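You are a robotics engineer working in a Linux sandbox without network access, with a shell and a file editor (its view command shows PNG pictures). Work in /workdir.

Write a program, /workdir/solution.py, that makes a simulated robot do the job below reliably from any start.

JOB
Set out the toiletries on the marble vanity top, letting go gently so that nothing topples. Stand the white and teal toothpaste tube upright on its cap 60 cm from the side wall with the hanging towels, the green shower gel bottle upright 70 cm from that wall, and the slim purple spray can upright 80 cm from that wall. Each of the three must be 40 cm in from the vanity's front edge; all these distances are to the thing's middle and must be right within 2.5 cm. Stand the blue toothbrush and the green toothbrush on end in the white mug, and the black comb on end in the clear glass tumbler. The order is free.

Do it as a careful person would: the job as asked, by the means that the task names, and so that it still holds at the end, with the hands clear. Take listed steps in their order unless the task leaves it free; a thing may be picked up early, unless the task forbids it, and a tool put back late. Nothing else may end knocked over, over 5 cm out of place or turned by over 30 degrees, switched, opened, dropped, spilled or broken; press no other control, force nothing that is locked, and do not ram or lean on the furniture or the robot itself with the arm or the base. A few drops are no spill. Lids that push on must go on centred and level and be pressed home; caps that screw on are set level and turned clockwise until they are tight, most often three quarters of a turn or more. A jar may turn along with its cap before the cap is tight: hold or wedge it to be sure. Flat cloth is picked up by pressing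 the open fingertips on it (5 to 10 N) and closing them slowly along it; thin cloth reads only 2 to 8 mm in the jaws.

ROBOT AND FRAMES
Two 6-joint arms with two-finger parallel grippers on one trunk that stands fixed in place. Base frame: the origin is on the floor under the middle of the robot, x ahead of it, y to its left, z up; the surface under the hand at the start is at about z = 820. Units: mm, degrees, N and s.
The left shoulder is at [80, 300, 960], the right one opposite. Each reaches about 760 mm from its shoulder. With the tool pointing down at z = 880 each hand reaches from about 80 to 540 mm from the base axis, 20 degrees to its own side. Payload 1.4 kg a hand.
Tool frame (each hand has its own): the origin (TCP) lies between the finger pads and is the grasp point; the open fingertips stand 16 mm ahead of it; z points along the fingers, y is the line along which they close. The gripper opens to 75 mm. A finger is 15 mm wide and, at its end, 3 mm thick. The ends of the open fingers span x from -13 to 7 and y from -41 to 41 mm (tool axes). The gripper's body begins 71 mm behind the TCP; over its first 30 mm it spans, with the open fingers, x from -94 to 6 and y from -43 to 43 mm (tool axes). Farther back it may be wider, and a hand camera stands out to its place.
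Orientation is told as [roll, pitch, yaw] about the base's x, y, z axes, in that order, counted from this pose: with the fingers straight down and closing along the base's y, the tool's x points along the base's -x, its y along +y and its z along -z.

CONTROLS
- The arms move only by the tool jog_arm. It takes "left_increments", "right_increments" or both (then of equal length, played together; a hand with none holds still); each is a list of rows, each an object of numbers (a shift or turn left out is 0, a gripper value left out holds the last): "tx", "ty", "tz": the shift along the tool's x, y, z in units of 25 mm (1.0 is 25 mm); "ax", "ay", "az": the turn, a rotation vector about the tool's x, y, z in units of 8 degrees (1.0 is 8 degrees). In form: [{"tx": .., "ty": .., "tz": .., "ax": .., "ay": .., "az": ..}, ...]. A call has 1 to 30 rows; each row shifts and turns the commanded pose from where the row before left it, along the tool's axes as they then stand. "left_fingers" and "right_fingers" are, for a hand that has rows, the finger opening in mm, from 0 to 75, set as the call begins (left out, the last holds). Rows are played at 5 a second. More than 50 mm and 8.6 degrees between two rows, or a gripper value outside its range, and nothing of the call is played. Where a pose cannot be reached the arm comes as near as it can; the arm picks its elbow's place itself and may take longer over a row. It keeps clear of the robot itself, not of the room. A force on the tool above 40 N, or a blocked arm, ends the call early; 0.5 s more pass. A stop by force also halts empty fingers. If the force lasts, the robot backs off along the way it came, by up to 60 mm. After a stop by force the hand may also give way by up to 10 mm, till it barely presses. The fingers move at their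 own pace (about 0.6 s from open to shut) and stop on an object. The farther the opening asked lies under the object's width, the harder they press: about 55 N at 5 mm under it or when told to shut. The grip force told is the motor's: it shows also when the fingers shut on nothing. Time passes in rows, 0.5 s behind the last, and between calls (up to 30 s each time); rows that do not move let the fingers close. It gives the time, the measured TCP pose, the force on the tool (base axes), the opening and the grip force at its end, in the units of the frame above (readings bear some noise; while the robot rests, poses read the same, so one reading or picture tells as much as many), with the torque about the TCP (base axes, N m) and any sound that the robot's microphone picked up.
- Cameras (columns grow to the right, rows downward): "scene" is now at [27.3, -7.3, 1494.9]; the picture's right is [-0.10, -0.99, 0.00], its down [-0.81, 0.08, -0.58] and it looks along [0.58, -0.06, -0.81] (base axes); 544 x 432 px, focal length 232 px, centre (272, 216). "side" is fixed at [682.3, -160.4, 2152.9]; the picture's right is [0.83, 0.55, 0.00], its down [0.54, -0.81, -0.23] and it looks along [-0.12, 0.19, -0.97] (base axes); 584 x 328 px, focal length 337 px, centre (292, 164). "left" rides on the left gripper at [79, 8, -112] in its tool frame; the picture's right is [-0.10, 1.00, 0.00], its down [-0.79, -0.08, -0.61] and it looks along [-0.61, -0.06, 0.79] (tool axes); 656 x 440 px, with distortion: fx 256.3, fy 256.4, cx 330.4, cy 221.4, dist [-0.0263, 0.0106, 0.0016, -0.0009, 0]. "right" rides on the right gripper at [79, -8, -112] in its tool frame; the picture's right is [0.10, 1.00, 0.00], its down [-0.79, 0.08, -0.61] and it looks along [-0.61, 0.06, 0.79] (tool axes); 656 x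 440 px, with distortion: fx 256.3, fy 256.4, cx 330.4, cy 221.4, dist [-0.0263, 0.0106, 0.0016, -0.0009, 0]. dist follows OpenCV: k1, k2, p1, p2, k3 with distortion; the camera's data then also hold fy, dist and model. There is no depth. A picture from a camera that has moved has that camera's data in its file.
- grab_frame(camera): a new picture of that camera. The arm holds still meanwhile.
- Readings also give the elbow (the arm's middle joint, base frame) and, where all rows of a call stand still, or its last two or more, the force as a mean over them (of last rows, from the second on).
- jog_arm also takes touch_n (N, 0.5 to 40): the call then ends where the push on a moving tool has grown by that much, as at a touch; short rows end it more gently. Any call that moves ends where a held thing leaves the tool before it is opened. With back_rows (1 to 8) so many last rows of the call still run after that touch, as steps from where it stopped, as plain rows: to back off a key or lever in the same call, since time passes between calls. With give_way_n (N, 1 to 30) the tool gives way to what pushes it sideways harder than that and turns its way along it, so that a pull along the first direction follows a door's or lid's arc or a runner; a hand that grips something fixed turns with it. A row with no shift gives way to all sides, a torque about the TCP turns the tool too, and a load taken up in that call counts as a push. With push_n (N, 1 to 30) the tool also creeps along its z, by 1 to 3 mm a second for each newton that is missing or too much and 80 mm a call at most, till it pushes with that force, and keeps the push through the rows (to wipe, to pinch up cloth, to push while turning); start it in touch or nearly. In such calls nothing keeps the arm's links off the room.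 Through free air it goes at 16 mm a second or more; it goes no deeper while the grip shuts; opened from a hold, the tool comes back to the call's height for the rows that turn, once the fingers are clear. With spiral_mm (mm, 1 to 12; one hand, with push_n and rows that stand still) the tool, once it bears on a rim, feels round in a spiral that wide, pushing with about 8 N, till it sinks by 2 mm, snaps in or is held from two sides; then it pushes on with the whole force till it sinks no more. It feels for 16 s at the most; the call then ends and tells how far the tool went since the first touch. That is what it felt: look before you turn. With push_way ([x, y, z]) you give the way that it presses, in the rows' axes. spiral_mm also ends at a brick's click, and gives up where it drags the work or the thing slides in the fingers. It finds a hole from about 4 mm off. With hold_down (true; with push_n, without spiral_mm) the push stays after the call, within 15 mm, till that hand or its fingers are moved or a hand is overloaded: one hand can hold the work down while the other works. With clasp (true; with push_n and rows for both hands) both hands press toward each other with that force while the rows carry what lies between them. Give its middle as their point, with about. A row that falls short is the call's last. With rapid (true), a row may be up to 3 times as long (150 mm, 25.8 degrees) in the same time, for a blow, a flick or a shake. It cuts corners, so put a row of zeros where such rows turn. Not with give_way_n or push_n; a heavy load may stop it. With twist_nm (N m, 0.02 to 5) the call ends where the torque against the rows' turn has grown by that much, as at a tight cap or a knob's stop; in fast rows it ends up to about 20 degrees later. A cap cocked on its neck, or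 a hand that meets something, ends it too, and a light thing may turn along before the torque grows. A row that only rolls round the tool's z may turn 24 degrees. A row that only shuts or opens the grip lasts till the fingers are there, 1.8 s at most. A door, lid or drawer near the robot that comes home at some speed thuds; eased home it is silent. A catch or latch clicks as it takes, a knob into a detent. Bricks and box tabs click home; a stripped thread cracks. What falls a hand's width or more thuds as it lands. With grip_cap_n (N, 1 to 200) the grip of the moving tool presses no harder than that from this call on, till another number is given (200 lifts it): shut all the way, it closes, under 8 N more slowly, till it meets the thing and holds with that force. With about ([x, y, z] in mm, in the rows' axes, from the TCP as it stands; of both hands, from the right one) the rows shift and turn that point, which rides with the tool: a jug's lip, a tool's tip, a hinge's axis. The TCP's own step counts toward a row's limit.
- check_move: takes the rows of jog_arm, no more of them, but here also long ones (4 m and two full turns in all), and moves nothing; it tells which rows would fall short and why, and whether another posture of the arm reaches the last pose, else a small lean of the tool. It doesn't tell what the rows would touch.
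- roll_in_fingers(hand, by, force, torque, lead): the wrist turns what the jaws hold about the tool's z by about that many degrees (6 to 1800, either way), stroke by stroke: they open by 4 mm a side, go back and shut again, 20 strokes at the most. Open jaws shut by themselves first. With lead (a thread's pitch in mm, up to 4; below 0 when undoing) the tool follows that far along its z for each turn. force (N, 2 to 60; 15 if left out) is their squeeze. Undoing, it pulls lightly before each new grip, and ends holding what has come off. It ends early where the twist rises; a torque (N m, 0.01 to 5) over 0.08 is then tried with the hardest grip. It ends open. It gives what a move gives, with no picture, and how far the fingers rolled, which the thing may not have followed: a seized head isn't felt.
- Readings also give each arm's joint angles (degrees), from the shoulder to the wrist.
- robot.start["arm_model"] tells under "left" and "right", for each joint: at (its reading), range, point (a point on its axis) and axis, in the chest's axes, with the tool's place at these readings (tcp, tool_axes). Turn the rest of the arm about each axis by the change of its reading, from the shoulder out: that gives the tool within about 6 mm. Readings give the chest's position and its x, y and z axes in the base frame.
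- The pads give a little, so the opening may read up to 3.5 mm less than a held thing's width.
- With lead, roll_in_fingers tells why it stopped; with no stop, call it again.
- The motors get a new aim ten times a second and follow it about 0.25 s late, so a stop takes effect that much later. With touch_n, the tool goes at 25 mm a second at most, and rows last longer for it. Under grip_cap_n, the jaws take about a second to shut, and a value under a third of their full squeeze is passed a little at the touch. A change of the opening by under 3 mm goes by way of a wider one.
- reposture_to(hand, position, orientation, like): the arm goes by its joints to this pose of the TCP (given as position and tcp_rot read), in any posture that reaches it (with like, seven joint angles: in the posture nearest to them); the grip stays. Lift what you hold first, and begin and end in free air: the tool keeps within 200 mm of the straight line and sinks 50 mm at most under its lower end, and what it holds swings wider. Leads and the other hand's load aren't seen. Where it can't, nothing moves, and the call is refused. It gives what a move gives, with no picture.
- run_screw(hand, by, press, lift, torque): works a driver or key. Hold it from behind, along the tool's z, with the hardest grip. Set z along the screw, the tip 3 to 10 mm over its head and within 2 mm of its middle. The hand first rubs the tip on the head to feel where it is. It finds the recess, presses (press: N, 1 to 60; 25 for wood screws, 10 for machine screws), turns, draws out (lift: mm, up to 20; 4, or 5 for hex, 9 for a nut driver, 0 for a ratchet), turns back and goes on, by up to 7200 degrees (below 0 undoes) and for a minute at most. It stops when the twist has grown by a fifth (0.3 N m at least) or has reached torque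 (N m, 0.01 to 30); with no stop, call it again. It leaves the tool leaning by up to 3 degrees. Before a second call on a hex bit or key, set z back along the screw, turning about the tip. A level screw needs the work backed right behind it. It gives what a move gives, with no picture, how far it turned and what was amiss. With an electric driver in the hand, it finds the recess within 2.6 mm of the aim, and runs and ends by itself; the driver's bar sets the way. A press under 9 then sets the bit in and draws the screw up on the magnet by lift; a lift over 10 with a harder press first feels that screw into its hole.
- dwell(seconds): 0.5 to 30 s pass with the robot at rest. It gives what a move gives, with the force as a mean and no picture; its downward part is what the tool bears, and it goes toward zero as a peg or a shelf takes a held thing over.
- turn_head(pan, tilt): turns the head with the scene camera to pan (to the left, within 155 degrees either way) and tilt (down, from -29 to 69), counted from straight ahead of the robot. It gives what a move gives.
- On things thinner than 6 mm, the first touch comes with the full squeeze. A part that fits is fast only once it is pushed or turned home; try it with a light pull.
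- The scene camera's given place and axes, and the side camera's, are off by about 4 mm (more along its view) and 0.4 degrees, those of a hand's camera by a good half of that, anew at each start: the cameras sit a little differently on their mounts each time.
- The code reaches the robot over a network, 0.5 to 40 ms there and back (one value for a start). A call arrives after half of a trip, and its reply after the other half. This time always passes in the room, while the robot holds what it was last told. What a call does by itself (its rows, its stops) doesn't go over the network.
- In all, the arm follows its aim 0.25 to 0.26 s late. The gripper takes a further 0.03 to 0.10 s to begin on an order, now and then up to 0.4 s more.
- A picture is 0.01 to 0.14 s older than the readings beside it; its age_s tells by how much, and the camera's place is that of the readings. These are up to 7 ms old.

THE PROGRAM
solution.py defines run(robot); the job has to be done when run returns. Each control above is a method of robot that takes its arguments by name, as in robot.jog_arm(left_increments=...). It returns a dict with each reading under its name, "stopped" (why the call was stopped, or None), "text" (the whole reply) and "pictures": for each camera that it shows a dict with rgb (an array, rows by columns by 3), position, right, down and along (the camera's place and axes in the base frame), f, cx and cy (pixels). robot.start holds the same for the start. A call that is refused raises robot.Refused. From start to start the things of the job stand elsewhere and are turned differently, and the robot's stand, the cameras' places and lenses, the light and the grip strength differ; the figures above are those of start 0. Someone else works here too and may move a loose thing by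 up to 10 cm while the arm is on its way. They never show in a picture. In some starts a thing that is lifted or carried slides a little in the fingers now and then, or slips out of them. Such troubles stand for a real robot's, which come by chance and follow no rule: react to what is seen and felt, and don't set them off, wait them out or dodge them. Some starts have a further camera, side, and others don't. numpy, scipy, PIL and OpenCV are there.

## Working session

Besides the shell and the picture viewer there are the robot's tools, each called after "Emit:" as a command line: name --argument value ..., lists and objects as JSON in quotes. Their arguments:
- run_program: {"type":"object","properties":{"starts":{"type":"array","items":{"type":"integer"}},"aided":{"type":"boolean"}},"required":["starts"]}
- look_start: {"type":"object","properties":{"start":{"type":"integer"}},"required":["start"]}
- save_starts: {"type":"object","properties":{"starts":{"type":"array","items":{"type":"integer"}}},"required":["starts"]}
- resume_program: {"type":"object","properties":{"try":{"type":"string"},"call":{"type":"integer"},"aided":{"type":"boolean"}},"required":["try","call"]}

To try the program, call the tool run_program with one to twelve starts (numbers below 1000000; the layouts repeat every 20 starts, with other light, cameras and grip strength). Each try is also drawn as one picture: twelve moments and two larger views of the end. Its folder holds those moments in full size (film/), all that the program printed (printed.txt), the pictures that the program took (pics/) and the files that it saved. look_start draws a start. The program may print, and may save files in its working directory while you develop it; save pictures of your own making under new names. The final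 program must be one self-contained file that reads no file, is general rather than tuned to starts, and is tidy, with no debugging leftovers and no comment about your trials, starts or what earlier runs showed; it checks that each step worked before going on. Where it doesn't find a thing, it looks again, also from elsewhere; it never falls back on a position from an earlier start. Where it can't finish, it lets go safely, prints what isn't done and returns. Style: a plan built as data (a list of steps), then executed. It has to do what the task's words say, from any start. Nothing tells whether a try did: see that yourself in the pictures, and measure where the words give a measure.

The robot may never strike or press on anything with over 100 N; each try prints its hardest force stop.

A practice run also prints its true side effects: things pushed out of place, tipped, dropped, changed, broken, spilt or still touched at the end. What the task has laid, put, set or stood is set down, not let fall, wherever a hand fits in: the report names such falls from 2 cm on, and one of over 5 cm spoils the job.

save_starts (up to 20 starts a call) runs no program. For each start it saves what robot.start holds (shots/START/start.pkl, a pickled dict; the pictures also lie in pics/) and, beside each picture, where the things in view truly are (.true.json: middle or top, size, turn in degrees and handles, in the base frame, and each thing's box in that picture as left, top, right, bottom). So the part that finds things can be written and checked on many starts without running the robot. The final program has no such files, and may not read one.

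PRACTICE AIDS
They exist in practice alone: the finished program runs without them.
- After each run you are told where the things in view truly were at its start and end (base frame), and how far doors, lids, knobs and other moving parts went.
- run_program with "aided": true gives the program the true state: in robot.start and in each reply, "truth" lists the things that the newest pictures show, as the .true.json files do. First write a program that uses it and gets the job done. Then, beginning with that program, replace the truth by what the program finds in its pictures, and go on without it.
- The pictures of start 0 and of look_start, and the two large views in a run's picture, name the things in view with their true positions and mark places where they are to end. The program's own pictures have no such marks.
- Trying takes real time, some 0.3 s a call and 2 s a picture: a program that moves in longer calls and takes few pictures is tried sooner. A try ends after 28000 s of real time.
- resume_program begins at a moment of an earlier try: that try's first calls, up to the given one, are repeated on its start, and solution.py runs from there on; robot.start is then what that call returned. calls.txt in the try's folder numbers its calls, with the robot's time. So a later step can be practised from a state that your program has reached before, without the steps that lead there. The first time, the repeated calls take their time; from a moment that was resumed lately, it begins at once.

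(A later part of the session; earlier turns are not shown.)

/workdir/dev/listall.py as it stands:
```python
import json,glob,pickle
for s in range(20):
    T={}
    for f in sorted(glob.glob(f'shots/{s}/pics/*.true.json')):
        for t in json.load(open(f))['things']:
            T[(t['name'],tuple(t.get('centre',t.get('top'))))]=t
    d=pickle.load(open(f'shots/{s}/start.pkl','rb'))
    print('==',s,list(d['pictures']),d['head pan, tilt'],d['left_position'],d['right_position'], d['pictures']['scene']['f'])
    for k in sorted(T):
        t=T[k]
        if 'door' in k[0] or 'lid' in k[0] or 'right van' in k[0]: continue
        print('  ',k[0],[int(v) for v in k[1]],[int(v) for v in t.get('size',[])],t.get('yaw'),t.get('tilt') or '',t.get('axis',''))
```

```bash
cd /workdir; cat src/b_arm.py src/c_view.py
```

```text
# ---------------------------------------------------------------- the arms

UPPER_ARM, FOREARM, WRIST, ELBOW_BEND = 264.0, 252.24, 74.0, 13.76
TCP_FROM_WRIST = np.array([44.0, 0.0, 166.3])
JOINT_RANGE = np.array([[-140, 140], [-86, 116], [24, 173], [-86, 86], [-86, 86], [-115, 115]])
FINGERTIP = 16.0
FULLY_OPEN = 75.0


def block(xs, ys, zs):
    return np.stack(grid(xs, ys, zs), -1)


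def filled(corners, spacing=14.0):
    """Points spread over the convex body with these corners."""
    shares = np.linspace(0, 1, 7)[:, None, None, None]
    points = (corners[:, None] * shares + corners[None] * (1 - shares)).reshape(-1, 3)
    first = np.unique(np.round(points / spacing), axis=0, return_index=True)[1]
    return np.vstack([corners, points[first]])


FINGER = np.vstack([block((-7, 4), (0, 3), (FINGERTIP,)), block((-93, 8), (0, 34), (-54, -70))])
PALM = block((-94, 8), (-48, 48), (-58, -105))
LENS = block((74, 103), (-22, 22), (-110, -138))
FINGER_POINTS = filled(FINGER, 22)
HAND_POINTS = np.vstack([filled(PALM, 40), filled(LENS, 30), block((10, 30, 50), (-8, 8), (-126,))])


def both_fingers(points, opening):
    one = points + (0, opening / 2, 0)
    return one, one * (1, -1, 1)


class Arm:
    """One arm. Its methods take and give true poses: the readings, less the joints' errors."""

    def __init__(self, robot, side):
        self.robot, self.side = robot, side
        self.sign = 1 if side == "left" else -1
        self.base = np.array([60.0, 300.0 * self.sign, 960.0])
        self.offsets = np.zeros(6)
        self.sag = 0.08
        self.reading = robot.start
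        self.aim = self.read_pose()
        self.holding = None
        self.mount = inverse(self.aim) @ camera_pose(robot.start["pictures"][side])
        self.rest = shift(235, 345 * self.sign, 1070) @ pointing(12 * self.sign, 58)

    def chain(self, joints):
        """The tool's pose, and the places of shoulder, elbow and wrist, at these joint angles."""
        q = np.moveaxis(joints, -1, 0)
        shoulder = shift(*self.base) @ turn("z", q[0]) @ shift(20)
        elbow = shoulder @ turn("y", q[1]) @ shift(z=UPPER_ARM)
        wrist = elbow @ turn("y", q[2] - ELBOW_BEND) @ shift(z=FOREARM)
        tool = (wrist @ turn("y", q[3] + ELBOW_BEND - 90) @ shift(WRIST) @ pointing(q[4], 0) @ turn("z", q[5])
                @ shift(*TCP_FROM_WRIST))
        return tool, np.stack([place_of(shoulder), place_of(elbow), place_of(wrist)], -2)

    def joints_for(self, tool):
        """Joint angles for tool poses, with the elbow up."""
        hub = place_of(tool) - tool[..., :3, :3] @ TCP_FROM_WRIST - self.base
        swing = bearing(hub)
        local = turn("z", -swing) @ tool
        pitch = np.arctan2(-local[..., 2, 2], local[..., 0, 2])
        yaw = np.degrees(np.arcsin(np.clip(local[..., 1, 2], -1, 1)))
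        out = np.hypot(hub[..., 0], hub[..., 1]) - 20 - WRIST * np.cos(pitch)
        up = hub[..., 2] + WRIST * np.sin(pitch)
        span = np.hypot(out, up) + 1e-6
        at_elbow = np.arccos(np.clip((UPPER_ARM**2 + FOREARM**2 - span**2) / (2 * UPPER_ARM * FOREARM), -1, 1))
        at_shoulder = np.arccos(np.clip((UPPER_ARM**2 + span**2 - FOREARM**2) / (2 * UPPER_ARM * span), -1, 1))
        lift = 90 - np.degrees(np.arctan2(up, out) + at_shoulder)
        bend = 180 - np.degrees(at_elbow) + ELBOW_BEND
        unrolled = np.swapaxes(turn("y", np.degrees(pitch)) @ pointing(yaw, 0), -1, -2) @ local
        return np.stack([swing, lift, bend, wrapped(np.degrees(pitch) + 90 - lift - bend), yaw,
                         bearing(unrolled[..., 0])], -1)

    def joint_errors(self, joints):
        """True less read joint angles: fixed offsets, and sag under the arm's own weight."""
        q = np.radians(np.moveaxis(joints, -1, 0))
        at_wrist = np.sin(q[1] + q[2] + q[3]) * (0.7 + 0.8 * np.cos(q[4]))
        at_elbow = at_wrist + 3.7 * np.sin(q[1] + q[2] - np.radians(ELBOW_BEND))
        at_shoulder = at_elbow + 6.7 * np.sin(q[1])
        none = np.zeros_like(at_wrist)
        return self.offsets + self.sag * np.stack([none, at_shoulder, at_elbow, none, none, none], -1)

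    def true_from_read(self, tool):
        joints = self.joints_for(tool)
        return self.chain(joints + self.joint_errors(joints))[0]

    def read_from_true(self, tool):
        joints = self.joints_for(tool)
        return self.chain(joints - self.joint_errors(joints))[0]

    def leeway(self, joints):
        """Degrees left to the nearest end of a joint's range; below 0 where it is out of reach."""
        read = joints - self.joint_errors(joints)
        spare = np.minimum(read - JOINT_RANGE[:, 0], JOINT_RANGE[:, 1] - read).min(-1)
        return np.minimum(spare, joints[..., 2] - JOINT_RANGE[2, 0])

    def swing_to(self, point):
        return bearing(point - self.base)

    def read_pose(self):
        roll, pitch, yaw = self.reading[self.side + "_tcp_rot"]
        place = self.reading[self.side + "_position"]
        return shift(*place) @ turn("z", yaw) @ turn("y", pitch) @ turn("x", roll) @ DOWN

    @property
    def pose(self):
        return self.true_from_read(self.read_pose())

    @property
    def opening(self):
        return self.reading[self.side + "_finger_gap"]

    def play(self, aims, **options):
        """Sends the motors' aim through these poses, five a second."""
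        for first in range(0, len(aims), 30):
            part = np.array(aims[first:first + 30])
            before = np.concatenate([[self.aim], part[:-1]])
            steps = np.hstack([place_of(inverse(before) @ part) / 25, turn_between(before, part) / 8])
            rows = [dict(zip(("tx", "ty", "tz", "ax", "ay", "az"), map(float, step))) for step in steps]
            self.reading = self.robot.jog_arm(**{self.side + "_increments": rows}, **options)
            self.aim = part[-1]
            short = [text for key, text in self.reading.items() if "out of reach" in key]
            if self.reading["stopped"] or short:
                self.aim = self.read_pose()
                raise Trouble(f"the {self.side} arm halted: {self.reading['stopped'] or short[0]}")

    def follow(self, path, pace):
        """Moves along straight ways through the poses, at most pace mm a row, easing in and out."""
        aims, here = [], self.true_from_read(self.aim)
        for there in path:
            rows = max(distance(here, there) / pace, np.linalg.norm(turn_between(here, there)) / min(pace / 3, 7.5))
            count = int(rows) + 3
            speed = np.minimum(np.minimum(np.arange(1, count + 1), np.arange(count, 0, -1)), 3)
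            aims.extend(self.read_from_true(blend(here, there, np.cumsum(speed) / speed.sum())))
            here = there
        self.play(aims)

    def nudge(self, by):
        self.play(blend(self.aim, moved(self.aim, by), (0.5, 1)))

    def settle(self, target, within=2.0):
        """Pushes the aim past the target until the soft joints have got there."""
        for _ in range(4):
            if distance(self.pose, target) < within and np.linalg.norm(turn_between(self.pose, target)) < 1:
                return
            if distance(self.pose, target) > 30:
                raise Trouble(f"the {self.side} hand stays {distance(self.pose, target):.0f} mm short of its aim")
            miss = inverse(self.read_pose()) @ self.read_from_true(target)
            self.play(blend(self.aim, self.aim @ miss, (0.5, 1)))

    def feel_along(self, way, farthest):
        """Goes on in small steps until the hand no longer follows; tells whether it met something."""
        start = place_of(self.pose)
        while (place_of(self.pose) - start) @ way < farthest:
            before = place_of(self.pose)
            self.nudge(5 * way)
            if (place_of(self.pose) - before) @ way < 1.2:
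                return True
        return False

    def relax(self):
        """Takes the aim back to where the hand is, so that it leans on nothing."""
        self.play(blend(self.aim, self.read_pose(), (0.5, 1)))

    def set_fingers(self, opening, force=200, rows=2):
        self.play([self.aim] * rows, grip_cap_n=force, **{self.side + "_fingers": float(min(opening, FULLY_OPEN))})

    def links(self):
        """The arm as it stands, as capsules: (one end, other end, radius)."""
        tool, (shoulder, elbow, wrist) = self.chain(self.joints_for(self.pose))
        hub, palm, tip, lens = carry(tool, np.array([-TCP_FROM_WRIST, (-44, 0, -65), (0, 0, 0), (88, 0, -124)]))
        return [(shoulder, elbow, 55), (elbow, wrist, 45), (wrist, hub, 60), (hub, palm, 40), (palm, palm, 85),
                (palm, tip, 50), (hub, lens, 25)]


# ---------------------------------------------------------------- pictures

def camera_pose(picture):
    pose = shift(*picture["position"])
    pose[:3, :3] = Rotation.from_matrix(np.column_stack([picture[k] for k in ("right", "down", "along")])).as_matrix()
    return pose


class View:
    """A picture, freed of distortion, with the camera's pose and the pixels that the robot hides."""

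    def __init__(self, picture, arm=None):
        self.arm = arm
        self.focal = np.array([picture["f"], picture.get("fy", picture["f"])])
        self.centre = np.array([picture["cx"], picture["cy"]]) - 0.5
        self.rgb = np.asarray(picture["rgb"], np.uint8)
        if "dist" in picture:
            lens = np.array([[self.focal[0], 0, self.centre[0]], [0, self.focal[1], self.centre[1]], [0, 0, 1]])
            maps = cv2.initUndistortRectifyMap(lens, np.array(picture["dist"], float), None, lens,
                                               self.rgb.shape[1::-1], cv2.CV_32FC1)
            self.rgb = cv2.remap(self.rgb, *maps, cv2.INTER_CUBIC, borderMode=cv2.BORDER_REPLICATE)
        self.read_pose = camera_pose(picture)
        self.pose = self.read_pose
        self.free = np.zeros(self.rgb.shape[:2], np.float32)
        self.free[3:-3, 3:-3] = 1

    def project(self, points):
        """Pixels and depths of points in the base frame."""
        local = (points - place_of(self.pose)) @ self.pose[:3, :3]
        depth = local[..., 2]
        pixels = local[..., :2] / np.maximum(depth, 1e-3)[..., None] * self.focal + self.centre
        return np.clip(pixels, -3e4, 3e4), depth

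    def rays(self, pixels):
        """Directions of pixels, in the camera's axes."""
        flat = (pixels - self.centre) / self.focal
        return np.concatenate([flat, np.ones_like(flat[..., :1])], -1)

    def at_height(self, pixels, height):
        """Where the pixels' rays meet a level plane."""
        rays = self.rays(pixels) @ self.pose[:3, :3].T
        return place_of(self.pose) + rays * ((height - self.pose[2, 3]) / np.minimum(rays[..., 2], -1e-3))[..., None]

    @staticmethod
    def sample(image, pixels):
        flat = np.asarray(pixels, np.float32).reshape(-1, 2)
        padded = np.concatenate([flat, np.zeros((-len(flat) % 1024, 2), np.float32)]).reshape(-1, 1024, 2)
        values = cv2.remap(image, padded, None, cv2.INTER_LINEAR)
        return values.reshape((-1,) + image.shape[2:])[:len(flat)].reshape(pixels.shape[:-1] + image.shape[2:])

    def blank(self, mask, corners, margin):
        """Clears the outline of a convex body in a mask."""
        pixels, depth = self.project(corners)
        if (depth > 15).sum() > 2:
            outline = cv2.convexHull(pixels[depth > 15].round().astype(np.int32))
            cv2.fillConvexPoly(mask, outline, 0)
            cv2.polylines(mask, [outline], True, 0, 2 * margin + 1)

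    def hide_robot(self, arms):
        ball = np.vstack([np.eye(3) * 1.1, np.eye(3) * -1.1, block(*[(-0.62, 0.62)] * 3)])
        for arm in arms:
            if arm is self.arm:
                tool = self.pose @ inverse(arm.mount)
                for part in (*both_fingers(FINGER, arm.opening), PALM):
                    self.blank(self.free, carry(tool, part), 5)
            else:
                for a, b, radius in arm.links():
                    self.blank(self.free, np.vstack([a + radius * ball, b + radius * ball]), 2)

    def straight_edges(self):
        """Long straight edges: the normals of their planes of sight (camera axes) and their lengths."""
        found = cv2.createLineSegmentDetector().detect(cv2.cvtColor(self.rgb, cv2.COLOR_RGB2GRAY))[0]
        ends = np.zeros((0, 2, 2)) if found is None else found.reshape(-1, 2, 2).astype(float)
        length = np.linalg.norm(ends[:, 0] - ends[:, 1], axis=1)
        keep = (length > 28) & (self.sample(self.free, ends.mean(1)) > 0.99)
        normals = np.cross(self.rays(ends[keep, 0]), self.rays(ends[keep, 1]))
        return normals / np.linalg.norm(normals, axis=1, keepdims=True), length[keep]
```

```bash
cd /workdir; cat src/e_world.py; cat dev/calib1.py
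```

```text
# ---------------------------------------------------------------- room to move

def gap_to_capsule(points, a, b, radius):
    way = np.asarray(b - a)[..., None, :]
    points = points - a[..., None, :]
    share = np.clip((points * way).sum(-1) / ((way * way).sum(-1) + 1e-9), 0, 1)
    return np.linalg.norm(points - share[..., None] * way, axis=-1) - radius


def gap_to_thing(points, name, pose):
    """Distance of points from the box with rounded sides that holds a thing."""
    shape = SHAPES[name]
    x, y, z = np.moveaxis((points - place_of(pose)) @ pose[:3, :3], -1, 0)
    rounding = shape.half.min() * (0.6 if shape.boxy else 1)
    x, y = np.abs(x) - shape.half[0] + rounding, np.abs(y) - shape.half[1] + rounding
    side = np.hypot(np.maximum(x, 0), np.maximum(y, 0)) - rounding
    end = np.abs(z - shape.height / 2) - shape.height / 2
    return np.hypot(np.maximum(side, 0), np.maximum(end, 0)) + np.minimum(np.maximum(side, end), 0)


def surface_of(name, spacing=22.0):
    """Points round a thing's sides, in its own frame."""
    shape = SHAPES[name]
    height, around = grid(np.linspace(0, shape.height, int(shape.height / spacing) + 2), np.arange(8) * np.pi / 4)
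    a, b = shape.section(height)
    return np.stack([a * np.cos(around), b * np.sin(around), height], -1)


@dataclass
class World:
    """What is known of the vanity, and where the things on it are."""
    front: float
    left_wall: float
    right_wall: float
    things: dict = field(default_factory=dict)

    def with_thing(self, name, pose):
        return replace(self, things={**self.things, name: pose})

    def without(self, *names):
        return replace(self, things={name: pose for name, pose in self.things.items() if name not in names})

    def spot(self, step):
        return np.array([self.front + step.from_edge, self.left_wall - step.from_wall, TOP])

    def clearance(self, arm, tools, opening, held=None, meeting=(), others=()):
        """For each tool pose, the least gap between the arm and anything else; below 0 if unreachable.

        held is (name, pose in the tool's frame). The fingers and the held thing may touch what is
        named in meeting. others are further capsules to keep clear of.
        """
        joints = arm.joints_for(tools)
        leeway = arm.leeway(joints)
        result = np.minimum(leeway, 0) - 100
        tools, joints = tools[leeway > 0], joints[leeway > 0]
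        if not len(tools):
            return result
        shoulder, elbow, wrist = np.moveaxis(arm.chain(joints)[1], -2, 0)
        tips = np.vstack(both_fingers(FINGER_POINTS, opening))
        if held:
            tips = np.vstack([tips, carry(held[1], surface_of(held[0]))])
        hand = carry(tools, np.vstack([tips, HAND_POINTS]))
        motors = carry(tools, np.array([(-44, 0, -130), -TCP_FROM_WRIST]))
        forearm = wrist[:, None] + np.linspace(0, 1, 5)[:, None] * (elbow - wrist)[:, None]
        points = np.concatenate([hand, motors, forearm], 1)
        radius = np.concatenate([np.zeros(hand.shape[1]), [32, 38, 45, 38, 38, 38, 55]])
        x, y, z = np.moveaxis(points, -1, 0)
        gaps = {"top": np.maximum(z - TOP, self.front - x), "walls": np.minimum(self.left_wall - y, y - self.right_wall),
                "stand": np.maximum(x - 150, z - 900)}
        for name, pose in self.things.items():
            if not held or name != held[0]:
                gaps[name] = gap_to_thing(points, name, pose)
        gaps.update({i: gap_to_capsule(points, *capsule) for i, capsule in enumerate(others)})
        least = [(gap - radius)[:, len(tips) if name in meeting else 0:].min(1) for name, gap in gaps.items()]
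        least.append(gap_to_capsule(hand, shoulder, elbow, 40).min(1))
        least.append(gap_to_capsule(hand, arm.base - 80 * UP, arm.base, 50).min(1))
        result[leeway > 0] = np.min(least, 0)
        return result


def find_path(world, arm, start, end, opening, held=None, upright=False, others=()):
    """Poses that lead from start to end by straight, clear ways, or None."""
    nodes = [start, end]
    for pose in (start, end):
        swing = arm.swing_to(place_of(pose))
        inward = -turn("z", swing)[:3, 0]
        for back, height, aside in itertools.product((0, 70, 150, 240), (0, 50, 130, 230), (0, -110, 110)):
            via = moved(pose, back * inward + height * UP + aside * np.cross(UP, inward))
            now = arm.swing_to(place_of(via))
            if not aside:
                nodes.append(via)
            if upright:
                nodes.append(shift(*place_of(via)) @ turn("z", now - bearing(pose[:3, 2])) @ moved(pose, -place_of(pose)))
            elif height > 50:
                nodes.extend(shift(*place_of(via)) @ pointing(now, pitch) for pitch in (20, 55))
    nodes = np.array(nodes)
    room = world.clearance(arm, nodes, opening, held, others=others)
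    for margin in (22, 10):
        path = shortest_path(nodes, room, margin, lambda tools: world.clearance(arm, tools, opening, held, others=others))
        if path is not None:
            return path
    return None


def shortest_path(nodes, room, margin, clearance):
    """A* from the first node to the second, checking each way only when it is taken."""
    keep = (room > margin) | (np.arange(len(nodes)) < 2)
    nodes, room = nodes[keep], room[keep]
    cosine = (np.einsum("aij,bij->ab", nodes[:, :3, :3], nodes[:, :3, :3]) - 1) / 2
    length = distance(nodes[:, None], nodes[None]) + 1.5 * np.degrees(np.arccos(np.clip(cosine, -1, 1)))
    queue, paths = [(0.0, 0.0, 0, None)], {}
    for _ in range(2500):
        if not queue:
            break
        _, cost, node, parent = heapq.heappop(queue)
        if node in paths:
            continue
        if parent is not None:
            shares = np.linspace(0, 1, int(length[parent, node] / 18) + 3)
            tools = blend(nodes[parent], nodes[node], shares)
            needed = np.minimum(margin, np.minimum(room[parent] - 3 + 0.15 * shares * length[parent, node],
                                                   room[node] - 3 + 0.15 * shares[::-1] * length[parent, node]))
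            if (clearance(tools) < np.maximum(needed, -50))[1:-1].any():
                continue
        paths[node] = [] if parent is None else paths[parent] + [nodes[node]]
        if node == 1:
            return paths[node]
        for other in set(range(len(nodes))) - set(paths):
            so_far = cost + length[node, other] + 40
            heapq.heappush(queue, (so_far + 1.3 * length[other, 1], so_far, other, node))
    return None


from calib0 import *
def tau(q):
    l1,l2,l3=torques('left',q); t4=l3; t3=t4+1.5*l2; t2=t3+2.6*l1
    return np.array([t2,t3,t4])*9.81
for run in sys.argv[1:]:
    st,data=load(run)
    for h in ('left','right'):
        t,Mo=cam_mount(st,h); D=data[h]
        def pose(x,d):
            T=tau(d['q']); return fkq(h,d['q']+[x[0],x[4]*T[0],x[5]*T[1],x[1]+x[5]*0*T[2],x[2],x[3]])
        def Rc(x,d): return pose(x,d)[1]@Rot.from_rotvec(x[6:9],degrees=True).as_matrix()@Mo
        for d in D:
            L,ln,n=d['seg']; m=n@(d['D']@camR(d['p'])).T; ax=np.abs(m).argmin(1); k=(np.abs(m).min(1)<.03)&(ln>40); d['s']=(n[k],ax[k],ln[k],L[k])
        def res(x):
            return np.concatenate([(d['s'][0]@Rc(x,d).T)[np.arange(len(d['s'][1])),d['s'][1]]/np.hypot(.001,.25/d['s'][2]) for d in D]+[x[6:9]/.15])
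        s=least_squares(res,np.zeros(9),loss='soft_l1'); s=least_squares(res,s.x,loss='cauchy')
        print(run,h,s.x.round(3),np.percentile(np.abs(s.fun),[25,50,75]))
        if run==sys.argv[1]:
          for d in D:
            n,ax,ln,L=d['s']; r=np.degrees((n@Rc(s.x,d).T)[np.arange(len(ax)),ax]); o=np.argsort(-ln)[:7]
            print('   ',' '.join('%s%d:%+.2f'%('xyz'[ax[i]],ln[i],r[i]) for i in o))
```

```bash
cd /workdir; python dev/listall.py | cut -c1-260; cat dev/calib0.py; cat start0/pics/000_scene.json | head -40; cat solution.py
```

```text
== 0 ['scene', 'right', 'left', 'side'] [-5.7, 54.5] [397.0, 301.2, 885.4] [397.2, -300.9, 884.7] 232.1
   comb [445, -203, 822] [175, 40, 4] 66.0  
   hair spray can [620, 66, 897] [48, 48, 154] 64.0  
   middle vanity drawer [517, 260, 733] [] None  [-1.0, 0.0, 0.0]
   mug [616, -53, 867] [116, 78, 95] 30.0  
   nail brush [700, 453, 837] [95, 36, 34] -90.0  
   shower gel bottle [736, 210, 908] [68, 42, 175] 0.0  
   toothbrush [450, 23, 828] [190, 15, 17] -90.0  
   toothbrush [520, 23, 828] [190, 15, 17] -90.0  
   toothpaste tube [597, 241, 902] [56, 36, 165] 164.0  
   tumbler [577, -358, 866] [80, 78, 92] -27.0  
   vanity top [880, 480, 820] [780, 440] -90.0  
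== 1 ['scene', 'right', 'left', 'side'] [-4.8, 49.9] [392.7, 297.2, 883.3] [394.8, -299.9, 885.1] 215.2
   comb [388, -223, 822] [175, 40, 4] -70.0  
   hair spray can [588, 65, 897] [48, 48, 154] -43.0  
   middle vanity drawer [467, 310, 733] [] None  [-1.0, 0.0, 0.0]
   mug [564, -120, 867] [116, 78, 95] 95.0  
   nail brush [650, 420, 837] [95, 36, 34] -90.0  
   shower gel bottle [672, 329, 908] [68, 42, 175] 0.0  
   toothbrush [400, -10, 828] [190, 15, 17] -90.0  
   toothbrush [470, -10, 828] [190, 15, 17] -90.0  
   toothpaste tube [582, 161, 902] [56, 36, 165] 112.0  
   tumbler [536, -354, 866] [80, 78, 92] -102.0  
   vanity top [830, 530, 820] [780, 440] -90.0  
== 2 ['scene', 'right', 'left', 'side'] [7.3, 42.7] [262.3, 588.2, 887.4] [397.8, -300.0, 884.7] 263.8
   comb [443, -77, 822] [175, 40, 4] 74.0  
   hair spray can [642, 201, 897] [48, 48, 154] -147.0  
   left vanity drawer [518, 710, 733] [] None  [-1.0, 0.0, 0.0]
   middle vanity drawer [517, 260, 733] [] None  [-1.0, 0.0, 0.0]
   mug [613, 8, 867] [116, 78, 95] 4.0  
   nail brush [700, 589, 837] [95, 36, 34] -90.0  
   shower gel bottle [664, 374, 908] [68, 42, 175] 0.0  
   toothbrush [450, 159, 828] [190, 15, 17] -90.0  
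   toothbrush [533, 162, 828] [190, 15, 17] -59.0  
   toothpaste tube [482, 431, 902] [56, 36, 165] 28.0  
   tumbler [577, -228, 866] [80, 78, 92] -43.0  
   vanity top [880, 480, 820] [780, 440] -90.0  
== 3 ['scene', 'right', 'left', 'side'] [1.0, 46.7] [397.8, 302.6, 886.5] [397.8, -302.3, 884.6] 234.1
   comb [373, -144, 822] [175, 40, 4] -81.0  
   hair spray can [545, 73, 897] [48, 48, 154] 14.0  
   middle vanity drawer [467, 310, 733] [] None  [-1.0, 0.0, 0.0]
   mug [523, -188, 867] [116, 78, 95] -137.0  
   nail brush [650, 485, 837] [95, 36, 34] -90.0  
   shower gel bottle [689, 267, 908] [68, 42, 175] 0.0  
   toothbrush [400, 55, 828] [190, 15, 17] -90.0  
   toothbrush [470, 55, 828] [190, 15, 17] -90.0  
   toothpaste tube [585, 198, 902] [56, 36, 165] -159.0  
   tumbler [526, -333, 866] [80, 78, 92] 64.0  
   vanity top [830, 530, 820] [780, 440] -90.0  
== 4 ['scene', 'right', 'left', 'side'] [4.6, 55.9] [398.0, 299.6, 885.9] [399.4, -297.4, 884.9] 263.3
   comb [394, -181, 822] [175, 40, 4] -60.0  
   hair spray can [552, 58, 897] [48, 48, 154] -76.0  
   middle vanity drawer [467, 310, 733] [] None  [-1.0, 0.0, 0.0]
   mug [551, -79, 867] [116, 78, 95] -6.0  
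   nail brush [650, 460, 837] [95, 36, 34] -90.0  
   shower gel bottle [667, 298, 908] [68, 42, 175] 0.0  
   toothbrush [400, 30, 828] [190, 15, 17] -90.0  
   toothbrush [470, 30, 828] [190, 15, 17] -90.0  
   toothpaste tube [433, 159, 902] [56, 36, 165] -2.0  
   tumbler [521, -274, 866] [80, 78, 92] -13.0  
   vanity top [830, 530, 820] [780, 440] -90.0  
== 5 ['scene', 'right', 'left', 'side'] [18.8, 50.4] [231.7, 609.2, 883.7] [398.0, -300.7, 884.6] 221.6
   comb [391, -75, 822] [175, 40, 4] 95.0  
   hair spray can [578, 320, 897] [48, 48, 154] -122.0  
   left vanity drawer [468, 760, 733] [] None  [-1.0, 0.0, 0.0]
   middle vanity drawer [467, 310, 733] [] None  [-1.0, 0.0, 0.0]
   mug [491, 46, 867] [116, 78, 95] 11.0  
   nail brush [650, 633, 837] [95, 36, 34] -90.0  
   shower gel bottle [717, 463, 908] [68, 42, 175] 0.0  
   toothbrush [400, 203, 828] [190, 15, 17] -90.0  
   toothbrush [470, 203, 828] [190, 15, 17] -90.0  
   toothpaste tube [540, 468, 902] [56, 36, 165] 34.0  
   tumbler [523, -145, 866] [80, 78, 92] 160.0  
   vanity top [830, 530, 820] [780, 440] -90.0  
== 6 ['scene', 'right', 'left', 'side'] [29.6, 53.1] [213.4, 619.7, 890.6] [393.9, -297.7, 884.7] 208.1
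   comb [400, 38, 822] [175, 40, 4] -90.0  
   hair spray can [586, 370, 897] [48, 48, 154] -81.0  
   left vanity drawer [468, 760, 733] [] None  [-1.0, 0.0, 0.0]
   middle vanity drawer [467, 310, 733] [] None  [-1.0, 0.0, 0.0]
   mug [512, 101, 867] [116, 78, 95] 13.0  
   nail brush [650, 688, 837] [95, 36, 34] -90.0  
   shower gel bottle [678, 548, 908] [68, 42, 175] 0.0  
   toothbrush [400, 258, 828] [190, 15, 17] -90.0  
   toothbrush [533, 268, 828] [190, 15, 17] 18.0  
   toothpaste tube [388, 403, 902] [56, 36, 165] -29.0  
   tumbler [519, -74, 866] [80, 78, 92] 151.0  
   vanity top [830, 530, 820] [780, 440] -90.0  
== 7 ['scene', 'right', 'left', 'side'] [10.2, 52.1] [234.8, 609.3, 892.8] [398.2, -298.7, 884.6] 235.9
   comb [329, -96, 822] [175, 40, 4] 77.0  
   hair spray can [547, 245, 897] [48, 48, 154] -7.0  
   left vanity drawer [418, 710, 733] [] None  [-1.0, 0.0, 0.0]
   middle vanity drawer [417, 260, 733] [] None  [-1.0, 0.0, 0.0]
   mug [536, 100, 867] [116, 78, 95] -8.0  
   nail brush [600, 626, 837] [95, 36, 34] -90.0  
   shower gel bottle [679, 407, 908] [68, 42, 175] 0.0  
   toothbrush [350, 196, 828] [190, 15, 17] -90.0  
   toothbrush [420, 196, 828] [190, 15, 17] -90.0  
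   toothpaste tube [364, 418, 902] [56, 36, 165] 104.0  
   tumbler [516, -38, 866] [80, 78, 92] -41.0  
   vanity top [780, 480, 820] [780, 440] -90.0  
== 8 ['scene', 'right', 'left', 'side'] [9.7, 57.3] [244.4, 599.4, 886.3] [306.0, -298.9, 884.2] 281.1
   comb [307, -35, 822] [175, 40, 4] 68.0  
   hair spray can [484, 242, 897] [48, 48, 154] 92.0  
   left vanity drawer [368, 660, 733] [] None  [-1.0, 0.0, 0.0]
   middle vanity drawer [367, 210, 733] [] None  [-1.0, 0.0, 0.0]
   mug [499, 58, 867] [116, 78, 95] 75.0  
   nail brush [550, 602, 837] [95, 36, 34] -90.0  
   shower gel bottle [516, 360, 908] [68, 42, 175] 0.0  
   toothbrush [300, 172, 828] [190, 15, 17] -90.0  
   toothbrush [370, 172, 828] [190, 15, 17] -90.0  
   toothpaste tube [422, 377, 902] [56, 36, 165] -132.0  
   tumbler [457, -219, 866] [80, 78, 92] 5.0  
   vanity top [730, 430, 820] [780, 440] -90.0  
== 9 ['scene', 'right', 'left', 'side'] [6.4, 59.6] [306.9, 299.8, 884.5] [395.9, -300.0, 884.0] 232.9
   comb [338, -152, 822] [175, 40, 4] -66.0  
   hair spray can [479, 237, 897] [48, 48, 154] 160.0  
   middle vanity drawer [417, 260, 733] [] None  [-1.0, 0.0, 0.0]
   mug [522, 125, 867] [116, 78, 95] 70.0  
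   nail brush [600, 594, 837] [95, 36, 34] -90.0  
   shower gel bottle [657, 484, 908] [68, 42, 175] 0.0  
   toothbrush [350, 164, 828] [190, 15, 17] -90.0  
   toothbrush [420, 164, 828] [190, 15, 17] -90.0  
   toothpaste tube [421, 345, 902] [56, 36, 165] -69.0  
   tumbler [463, -108, 866] [80, 78, 92] -27.0  
   vanity top [780, 480, 820] [780, 440] -90.0  
== 10 ['scene', 'right', 'left', 'side'] [-0.4, 48.9] [243.3, 600.6, 885.8] [399.7, -299.5, 883.9] 207.2
   comb [324, -115, 822] [175, 40, 4] 80.0  
   hair spray can [480, 228, 897] [48, 48, 154] -150.0  
   left vanity drawer [418, 710, 733] [] None  [-1.0, 0.0, 0.0]
   middle vanity drawer [417, 260, 733] [] None  [-1.0, 0.0, 0.0]
   mug [485, -6, 867] [116, 78, 95] -11.0  
   nail brush [600, 580, 837] [95, 36, 34] -90.0  
   shower gel bottle [555, 465, 908] [68, 42, 175] 0.0  
   toothbrush [350, 150, 828] [190, 15, 17] -90.0  
   toothbrush [420, 150, 828] [190, 15, 17] -90.0  
   toothpaste tube [501, 337, 902] [56, 36, 165] -101.0  
   tumbler [467, -117, 866] [80, 78, 92] -164.0  
   vanity top [780, 480, 820] [780, 440] -90.0  
== 11 ['scene', 'right', 'left', 'side'] [1.0, 57.2] [398.1, 298.7, 886.2] [398.9, -299.5, 885.7] 269.0
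   comb [351, -180, 822] [175, 40, 4] -111.0  
   hair spray can [470, 119, 897] [48, 48, 154] 91.0  
   left vanity drawer [418, 710, 733] [] None  [-1.0, 0.0, 0.0]
   middle vanity drawer [417, 260, 733] [] None  [-1.0, 0.0, 0.0]
   mug [504, -36, 867] [116, 78, 95] 102.0  
   nail brush [600, 488, 837] [95, 36, 34] -90.0  
   shower gel bottle [694, 317, 908] [68, 42, 175] 0.0  
   toothbrush [350, 58, 828] [190, 15, 17] -90.0  
   toothbrush [420, 58, 828] [190, 15, 17] -90.0  
   toothpaste tube [526, 308, 902] [56, 36, 165] -97.0  
   tumbler [497, -289, 866] [80, 78, 92] 105.0  
   vanity top [780, 480, 820] [780, 440] -90.0  
== 12 ['scene', 'right', 'left', 'side'] [-0.6, 57.3] [307.3, 298.0, 885.5] [398.2, -298.6, 884.5] 243.1
   comb [397, -134, 822] [175, 40, 4] 80.0  
   hair spray can [535, 181, 897] [48, 48, 154] 179.0  
   middle vanity drawer [467, 310, 733] [] None  [-1.0, 0.0, 0.0]
   mug [552, 0, 867] [116, 78, 95] 78.0  
   nail brush [650, 555, 837] [95, 36, 34] -90.0  
   shower gel bottle [652, 340, 908] [68, 42, 175] 0.0  
   toothbrush [400, 125, 828] [190, 15, 17] -90.0  
   toothbrush [470, 125, 828] [190, 15, 17] -90.0  
   toothpaste tube [455, 313, 902] [56, 36, 165] -49.0  
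   tumbler [533, -267, 866] [80, 78, 92] -94.0  
   vanity top [830, 530, 820] [780, 440] -90.0  
== 13 ['scene', 'right', 'left', 'side'] [33.9, 59.4] [305.5, 302.5, 885.8] [393.6, -298.2, 883.9] 228.8
   comb [297, 107, 822] [175, 40, 4] 56.0  
   hair spray can [470, 343, 897] [48, 48, 154] -109.0  
   left vanity drawer [368, 710, 733] [] None  [-1.0, 0.0, 0.0]
   middle vanity drawer [367, 260, 733] [] None  [-1.0, 0.0, 0.0]
   mug [450, 153, 867] [116, 78, 95] 75.0  
   shower gel bottle [669, 527, 908] [68, 42, 175] 0.0  
   toothbrush [284, 329, 828] [190, 15, 17] 93.0  
   toothbrush [370, 308, 828] [190, 15, 17] -90.0  
   toothpaste tube [415, 488, 902] [56, 36, 165] 178.0  
   tumbler [474, -23, 866] [80, 78, 92] 119.0  
   vanity top [730, 480, 820] [780, 440] -90.0  
== 14 ['scene', 'right', 'left', 'side'] [-2.0, 55.0] [396.8, 300.5, 887.4] [397.6, -299.4, 884.7] 282.2
   comb [419, -310, 822] [175, 40, 4] -177.0  
   hair spray can [523, 33, 897] [48, 48, 154] -155.0  
   middle vanity drawer [467, 310, 733] [] None  [-1.0, 0.0, 0.0]
   mug [549, -187, 867] [116, 78, 95] -29.0  
   nail brush [650, 417, 837] [95, 36, 34] -90.0  
   shower gel bottle [680, 323, 908] [68, 42, 175] 0.0  
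   toothbrush [393, 6, 828] [190, 15, 17] 79.0  
   toothbrush [470, -13, 828] [190, 15, 17] -90.0  
   toothpaste tube [577, 138, 902] [56, 36, 165] -67.0  
   tumbler [573, -316, 866] [80, 78, 92] 72.0  
   vanity top [830, 530, 820] [780, 440] -90.0  
== 15 ['scene', 'right', 'left', 'side'] [12.2, 56.4] [271.0, 588.7, 890.2] [308.5, -302.1, 885.5] 269.7
   comb [320, -100, 822] [175, 40, 4] -90.0  
   hair spray can [525, 67, 897] [48, 48, 154] 163.0  
   left vanity drawer [418, 710, 733] [] None  [-1.0, 0.0, 0.0]
   middle vanity drawer [417, 260, 733] [] None  [-1.0, 0.0, 0.0]
   mug [496, -83, 867] [116, 78, 95] -9.0  
   nail brush [570, 550, 837] [95, 36, 34] -90.0  
   shower gel bottle [599, 318, 908] [68, 42, 175] 0.0  
   toothbrush [320, 120, 828] [190, 15, 17] -90.0  
   toothbrush [417, 138, 828] [190, 15, 17] 128.0  
   toothpaste tube [399, 394, 902] [56, 36, 165] 11.0  
   tumbler [418, -226, 866] [80, 78, 92] -28.0  
   vanity top [780, 480, 820] [780, 440] -90.0  
== 16 ['scene', 'right', 'left', 'side'] [7.1, 51.1] [247.2, 601.9, 881.1] [397.4, -299.2, 884.5] 227.9
   comb [419, 56, 822] [175, 40, 4] -92.0  
   full flush button [-44, 837, 705] [] None  [0.0, 0.0, -1.0]
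   hair spray can [624, 246, 897] [48, 48, 154] 48.0  
   half flush button [-66, 837, 705] [] None  [0.0, 0.0, -1.0]
   left vanity drawer [518, 710, 733] [] None  [-1.0, 0.0, 0.0]
   mug [617, 37, 867] [116, 78, 95] 34.0  
   shower gel bottle [672, 423, 908] [68, 42, 175] 0.0  
   toothbrush [450, 256, 828] [190, 15, 17] -90.0  
   toothbrush [520, 256, 828] [190, 15, 17] -90.0  
   toothpaste tube [601, 345, 902] [56, 36, 165] -152.0  
   tumbler [581, -148, 866] [80, 78, 92] -36.0  
   vanity top [880, 480, 820] [780, 440] -90.0  
== 17 ['scene', 'right', 'left', 'side'] [-0.5, 59.7] [306.2, 300.1, 884.9] [396.5, -303.0, 884.3] 223.5
   comb [357, -183, 822] [175, 40, 4] -109.0  
   hair spray can [509, 187, 897] [48, 48, 154] -104.0  
   middle vanity drawer [417, 260, 733] [] None  [-1.0, 0.0, 0.0]
   mug [524, -104, 868] [116, 78, 95] 66.0  
   nail brush [600, 490, 837] [95, 36, 34] -90.0  
   shower gel bottle [641, 393, 908] [68, 42, 175] 0.0  
   toothbrush [350, 60, 828] [190, 15, 17] -90.0  
   toothbrush [425, 87, 828] [190, 15, 17] 105.0  
   toothpaste tube [488, 323, 902] [56, 36, 165] 134.0  
   tumbler [521, -337, 866] [80, 78, 92] 141.0  
   vanity top [780, 480, 820] [780, 440] -90.0  
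== 18 ['scene', 'right', 'left', 'side'] [-3.0, 51.0] [302.1, 298.1, 888.1] [397.3, -302.9, 883.5] 261.3
   comb [384, -160, 822] [175, 40, 4] -99.0  
   hair spray can [548, 42, 897] [48, 48, 154] 132.0  
   middle vanity drawer [467, 310, 733] [] None  [-1.0, 0.0, 0.0]
   mug [535, -137, 867] [116, 78, 95] 58.0  
   nail brush [650, 494, 837] [95, 36, 34] -90.0  
   shower gel bottle [653, 197, 908] [68, 42, 175] 0.0  
   toothbrush [400, 64, 828] [190, 15, 17] -90.0  
   toothbrush [470, 64, 828] [190, 15, 17] -90.0  
   toothpaste tube [493, 272, 902] [56, 36, 165] 70.0  
   tumbler [539, -324, 866] [80, 78, 92] 154.0  
   vanity top [830, 530, 820] [780, 440] -90.0  
== 19 ['scene', 'right', 'left', 'side'] [-7.1, 51.6] [399.0, 300.2, 887.1] [397.8, -297.5, 884.4] 244.0
   comb [378, -287, 822] [175, 40, 4] -84.0  
   hair spray can [551, -19, 897] [48, 48, 154] 92.0  
   middle vanity drawer [467, 310, 733] [] None  [-1.0, 0.0, 0.0]
   mug [500, -185, 867] [116, 78, 95] 143.0  
   nail brush [650, 433, 837] [95, 36, 34] -90.0  
   shower gel bottle [678, 171, 908] [68, 42, 175] 0.0  
   toothbrush [400, 3, 828] [190, 15, 17] -90.0  
   toothbrush [470, 3, 828] [190, 15, 17] -90.0  
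   toothpaste tube [580, 100, 902] [56, 36, 165] 19.0  
   tumbler [572, -387, 866] [80, 78, 92] -132.0  
   vanity top [830, 530, 820] [780, 440] -90.0  
from edges0 import *
def torques(h,q):
    # gravity levers (m) of links about joints 2,3,4
    a2=np.radians(q[1]); a3=np.radians(q[1]+q[2]-FORE); a4=np.radians(q[1]+q[2]+q[3]-90)
    c=np.sin(np.radians(q[4]))
    l1=.264*np.sin(a2); l2=.252*np.sin(a3); l3=np.cos(a4)*(.074+.08*c)
    return l1,l2,l3
def load(run):
    st,log=pickle.load(open(run+'/log.pkl','rb')); out={}
    for h in ('left','right'):
        mx=np.percentile([r['pictures'][c]['rgb'].mean(2) for c,r in log if c==h],85,axis=0)
        M=cv2.dilate((mx<85).astype(np.uint8),np.ones((13,13)))>0
        out[h]=[]
        for c,r in log:
            if c!=h: continue
            p=r['pictures'][c]; D,sd=manhattan(p,M); T=tool_from_pic(st,c,p)
            out[h].append(dict(p=p,D=D,T=T,q=ik(h,*T),seg=segs(p,M),truth=r['truth']))
    return st,out
if __name__=='__main__':
  for run in sys.argv[1:]:
    st,data=load(run)
    top=[t for t in st['truth'] if t['name']=='vanity top'][0]['top']; Xf=top[0]-480;Yl=top[1]+470
    for h in ('left','right'):
        t,Mo=cam_mount(st,h)
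        def pose(x,d):
            l=torques(h,d['q']); dq=np.array([x[0],x[4]*l[0],x[5]*l[1],x[1]+x[6]*l[2],x[2],x[3]])
            return fkq(h,d['q']+dq)
        def res(x): return np.concatenate([Rot.from_matrix(pose(x,d)[1]@Rot.from_rotvec(x[7:10],degrees=True).as_matrix()@(d['D']@d['T'][1]).T).as_rotvec(degrees=True) for d in data[h]]+[x[7:10]*.5])
        s=least_squares(res,np.zeros(10),loss='soft_l1',f_scale=.2); print(run,h,s.x,'rms',np.sqrt((s.fun[:-3].reshape(-1,3)**2).mean(0)))
        if run==sys.argv[1]:
          for d in data[h]:
            P,R=pose(s.x,d); C=P+R@t; Rc=d['D']@camR(d['p']); L,ln,n=d['seg']; out=[]
            for l,le,m in zip(L,ln,n@Rc.T):
                a=np.abs(m).argmin()
                if abs(m[a])>0.012 or a==2 or le<45: continue
                v=Rc@rays(d['p'],(l[:2]+l[2:])/2)[0]
                if v[2]>-.1: continue
                Q=C+v*(820-C[2])/v[2]; o=Q[1-a]-(Xf,Yl)[1-a]
                if (a==1 and (abs(o)<20 or 560<o<800)) or (a==0 and (abs(o)<40 or abs(o+1550)<40)): out.append(('xy'[1-a],int(round(o)),int(le)))
            if out: print((P-d['T'][0]).round(0),C.round(0),sorted(out))
{"position": [27.3, -7.3, 1494.9], "right": [-0.0999, -0.995, 0.0], "down": [-0.81, 0.0814, -0.5807], "along": [0.5778, -0.058, -0.8141], "f": 232.1, "cx": 272.0, "cy": 216.0, "age_s": 0.05}import numpy as np, pickle
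from scipy.spatial.transform import Rotation as Rot
DOWN=np.diag([-1.,1.,-1.])
def rpy2R(rpy): return Rot.from_euler('xyz',rpy,degrees=True).as_matrix()@DOWN
def R2rpy(R): return Rot.from_matrix(R@DOWN).as_euler('xyz',degrees=True)
def rot(axis,deg):
    a=np.zeros(3); a['xyz'.index(axis)]=np.radians(deg); return Rot.from_rotvec(a).as_matrix()
def pose_of(r,h): return np.array(r[h+'_position'],float),rpy2R(r[h+'_tcp_rot'])
def rows_between(a,b,mm=30,deg=7):
    (p0,R0),(p1,R1)=a,b
    rv=Rot.from_matrix(R0.T@R1).as_rotvec()
    n=int(max(1,np.ceil(np.linalg.norm(p1-p0)/mm),np.ceil(np.degrees(np.linalg.norm(rv))/deg)))
    rows=[]
    for i in range(n):
        R=R0@Rot.from_rotvec(rv*i/n).as_matrix()
        t=R.T@(p1-p0)/n/25; a=np.degrees(rv)/n/8
        rows.append(dict(tx=float(t[0]),ty=float(t[1]),tz=float(t[2]),ax=float(a[0]),ay=float(a[1]),az=float(a[2])))
    return rows
L1,L2,FORE=264.0,252.24,np.degrees(np.arctan2(60,245))
def ik(h,p,R):
    s=1 if h=='left' else -1
    w=p-R@np.array([44.,0,166.3])-np.array([60,300*s,960.])
    az=np.arctan2(w[1],w[0]); Rl=rot('z',-np.degrees(az))@R; z=Rl[:,2]
    pitch=np.arctan2(-z[2],z[0]); yaw=np.arcsin(z[1])
    r=np.hypot(w[0],w[1])-20-74*np.cos(pitch); hh=w[2]+74*np.sin(pitch); d=np.hypot(r,hh)
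    inner=np.arccos(np.clip((L1**2+L2**2-d*d)/(2*L1*L2),-1,1))
    q2=90-np.degrees(np.arctan2(hh,r)+np.arccos(np.clip((L1**2+d*d-L2**2)/(2*L1*d),-1,1)))
    q3=180-np.degrees(inner)+FORE
    q4=np.degrees(pitch)+90-q2-q3
    M=(rot('y',np.degrees(pitch))@rot('z',np.degrees(yaw))@rot('y',-90)@DOWN).T@Rl
    roll=np.degrees(np.arctan2(M[1,0],M[0,0]))
    return np.array([-s*np.degrees(az),q2,q3,q4,90+s*np.degrees(yaw),-s*roll])
CAM={'left':(np.array([79,8,-112.]),None),'right':(np.array([79,-8,-112.]),None)}
def cam_mount(start,h):
    p,R=pose_of(start,h); c=start['pictures'][h]
    Rc=np.column_stack([c['right'],c['down'],c['along']]); u,s,vt=np.linalg.svd(Rc)
    return R.T@(c['position']-p),R.T@u@vt
def tool_from_pic(start,h,c):
    t,M=cam_mount(start,h); Rc=np.column_stack([c['right'],c['down'],c['along']]); u,s,vt=np.linalg.svd(Rc); R=u@vt@M.T
    return c['position']-R@t,R
def run(robot):
    out=open('log.txt','w')
    cmd={h:pose_of(robot.start,h) for h in ('left','right')}
    def show(tag,h,r):
        print(tag,r['t'],'cmd',cmd[h][0].round(1),r[h+'_position'],r[h+'_tcp_rot'],'F',r[h+'_wrist_force'],'gap',r[h+'_finger_gap'],r[h+'_gripper_force'],r['stopped'],[(k,r[k]) for k in r if 'reach' in k or 'sound' in k or 'heard' in k],file=out)
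    def go(h,p,yaw,phi,roll=0,f=None,mm=30,tag='',**kw):
        R=rot('z',yaw)@rot('y',phi-90)@DOWN@rot('z',roll)
        tgt=(np.array(p,float),R)
        rows=rows_between(cmd[h],tgt,mm)
        for i in range(0,len(rows),30):
            r=robot.jog_arm(**{h+'_increments':rows[i:i+30]},**({} if f is None else {h+'_fingers':f}),**kw)
        cmd[h]=tgt; show(tag,h,r)
        if r['stopped']: cmd[h]=pose_of(r,h)
        return r
    def truth(n):
        r=robot.grab_frame(camera='scene'); print([{k:t[k] for k in ('centre','yaw','tilt')} for t in r['truth'] if t['name']==n],file=out)
    h='left'
    go(h,[480,330,850],0,90,f=30)
    for z in (842,838,834,830,826,822): go(h,[480,330,z],0,90,mm=4,tag='press')
    go(h,[480,330,860],0,90)
    for tn,mm in ((3,2),(6,2),(6,4),(10,3)):
        go(h,[480,330,815],0,90,mm=mm,touch_n=tn,tag='touch%d/%d'%(tn,mm))
        r=robot.jog_arm(left_increments=[{}]*2); show('rest',h,r)
        go(h,[480,330,860],0,90)
    h='right'
    d=np.array([np.cos(np.radians(66)),np.sin(np.radians(66))]); c=np.array([445,-203])-d*25
    go(h,[400,-300,900],0,90)
    go(h,[*c,900],66-180+0,90,f=62) if False else None
    c=np.array([445,-203])+d*25
    go(h,[*c,900],66,90,f=62); robot.grab_frame(camera=h)
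    go(h,[*c,850],66,90)
    r=go(h,[*c,820],66,90,mm=2,touch_n=8,tag='touch')
    r=robot.jog_arm(right_increments=[{}]*6,right_fingers=0,grip_cap_n=25); show('shut',h,r); robot.grab_frame(camera=h)
    go(h,[*c,900],66,90,mm=8); truth('comb'); robot.grab_frame(camera=h)
    go(h,[500,-230,1000],20,10,mm=15); truth('comb'); robot.grab_frame(camera=h)
    go(h,[*c,900],66,90,mm=15); truth('comb')
    go(h,[*c,820],66,90,mm=3,touch_n=8,tag='touch')
    r=robot.jog_arm(right_increments=[{}]*3,right_fingers=60); show('open',h,r); print(r['text'],file=out)
    go(h,[*c,900],66,90)
```

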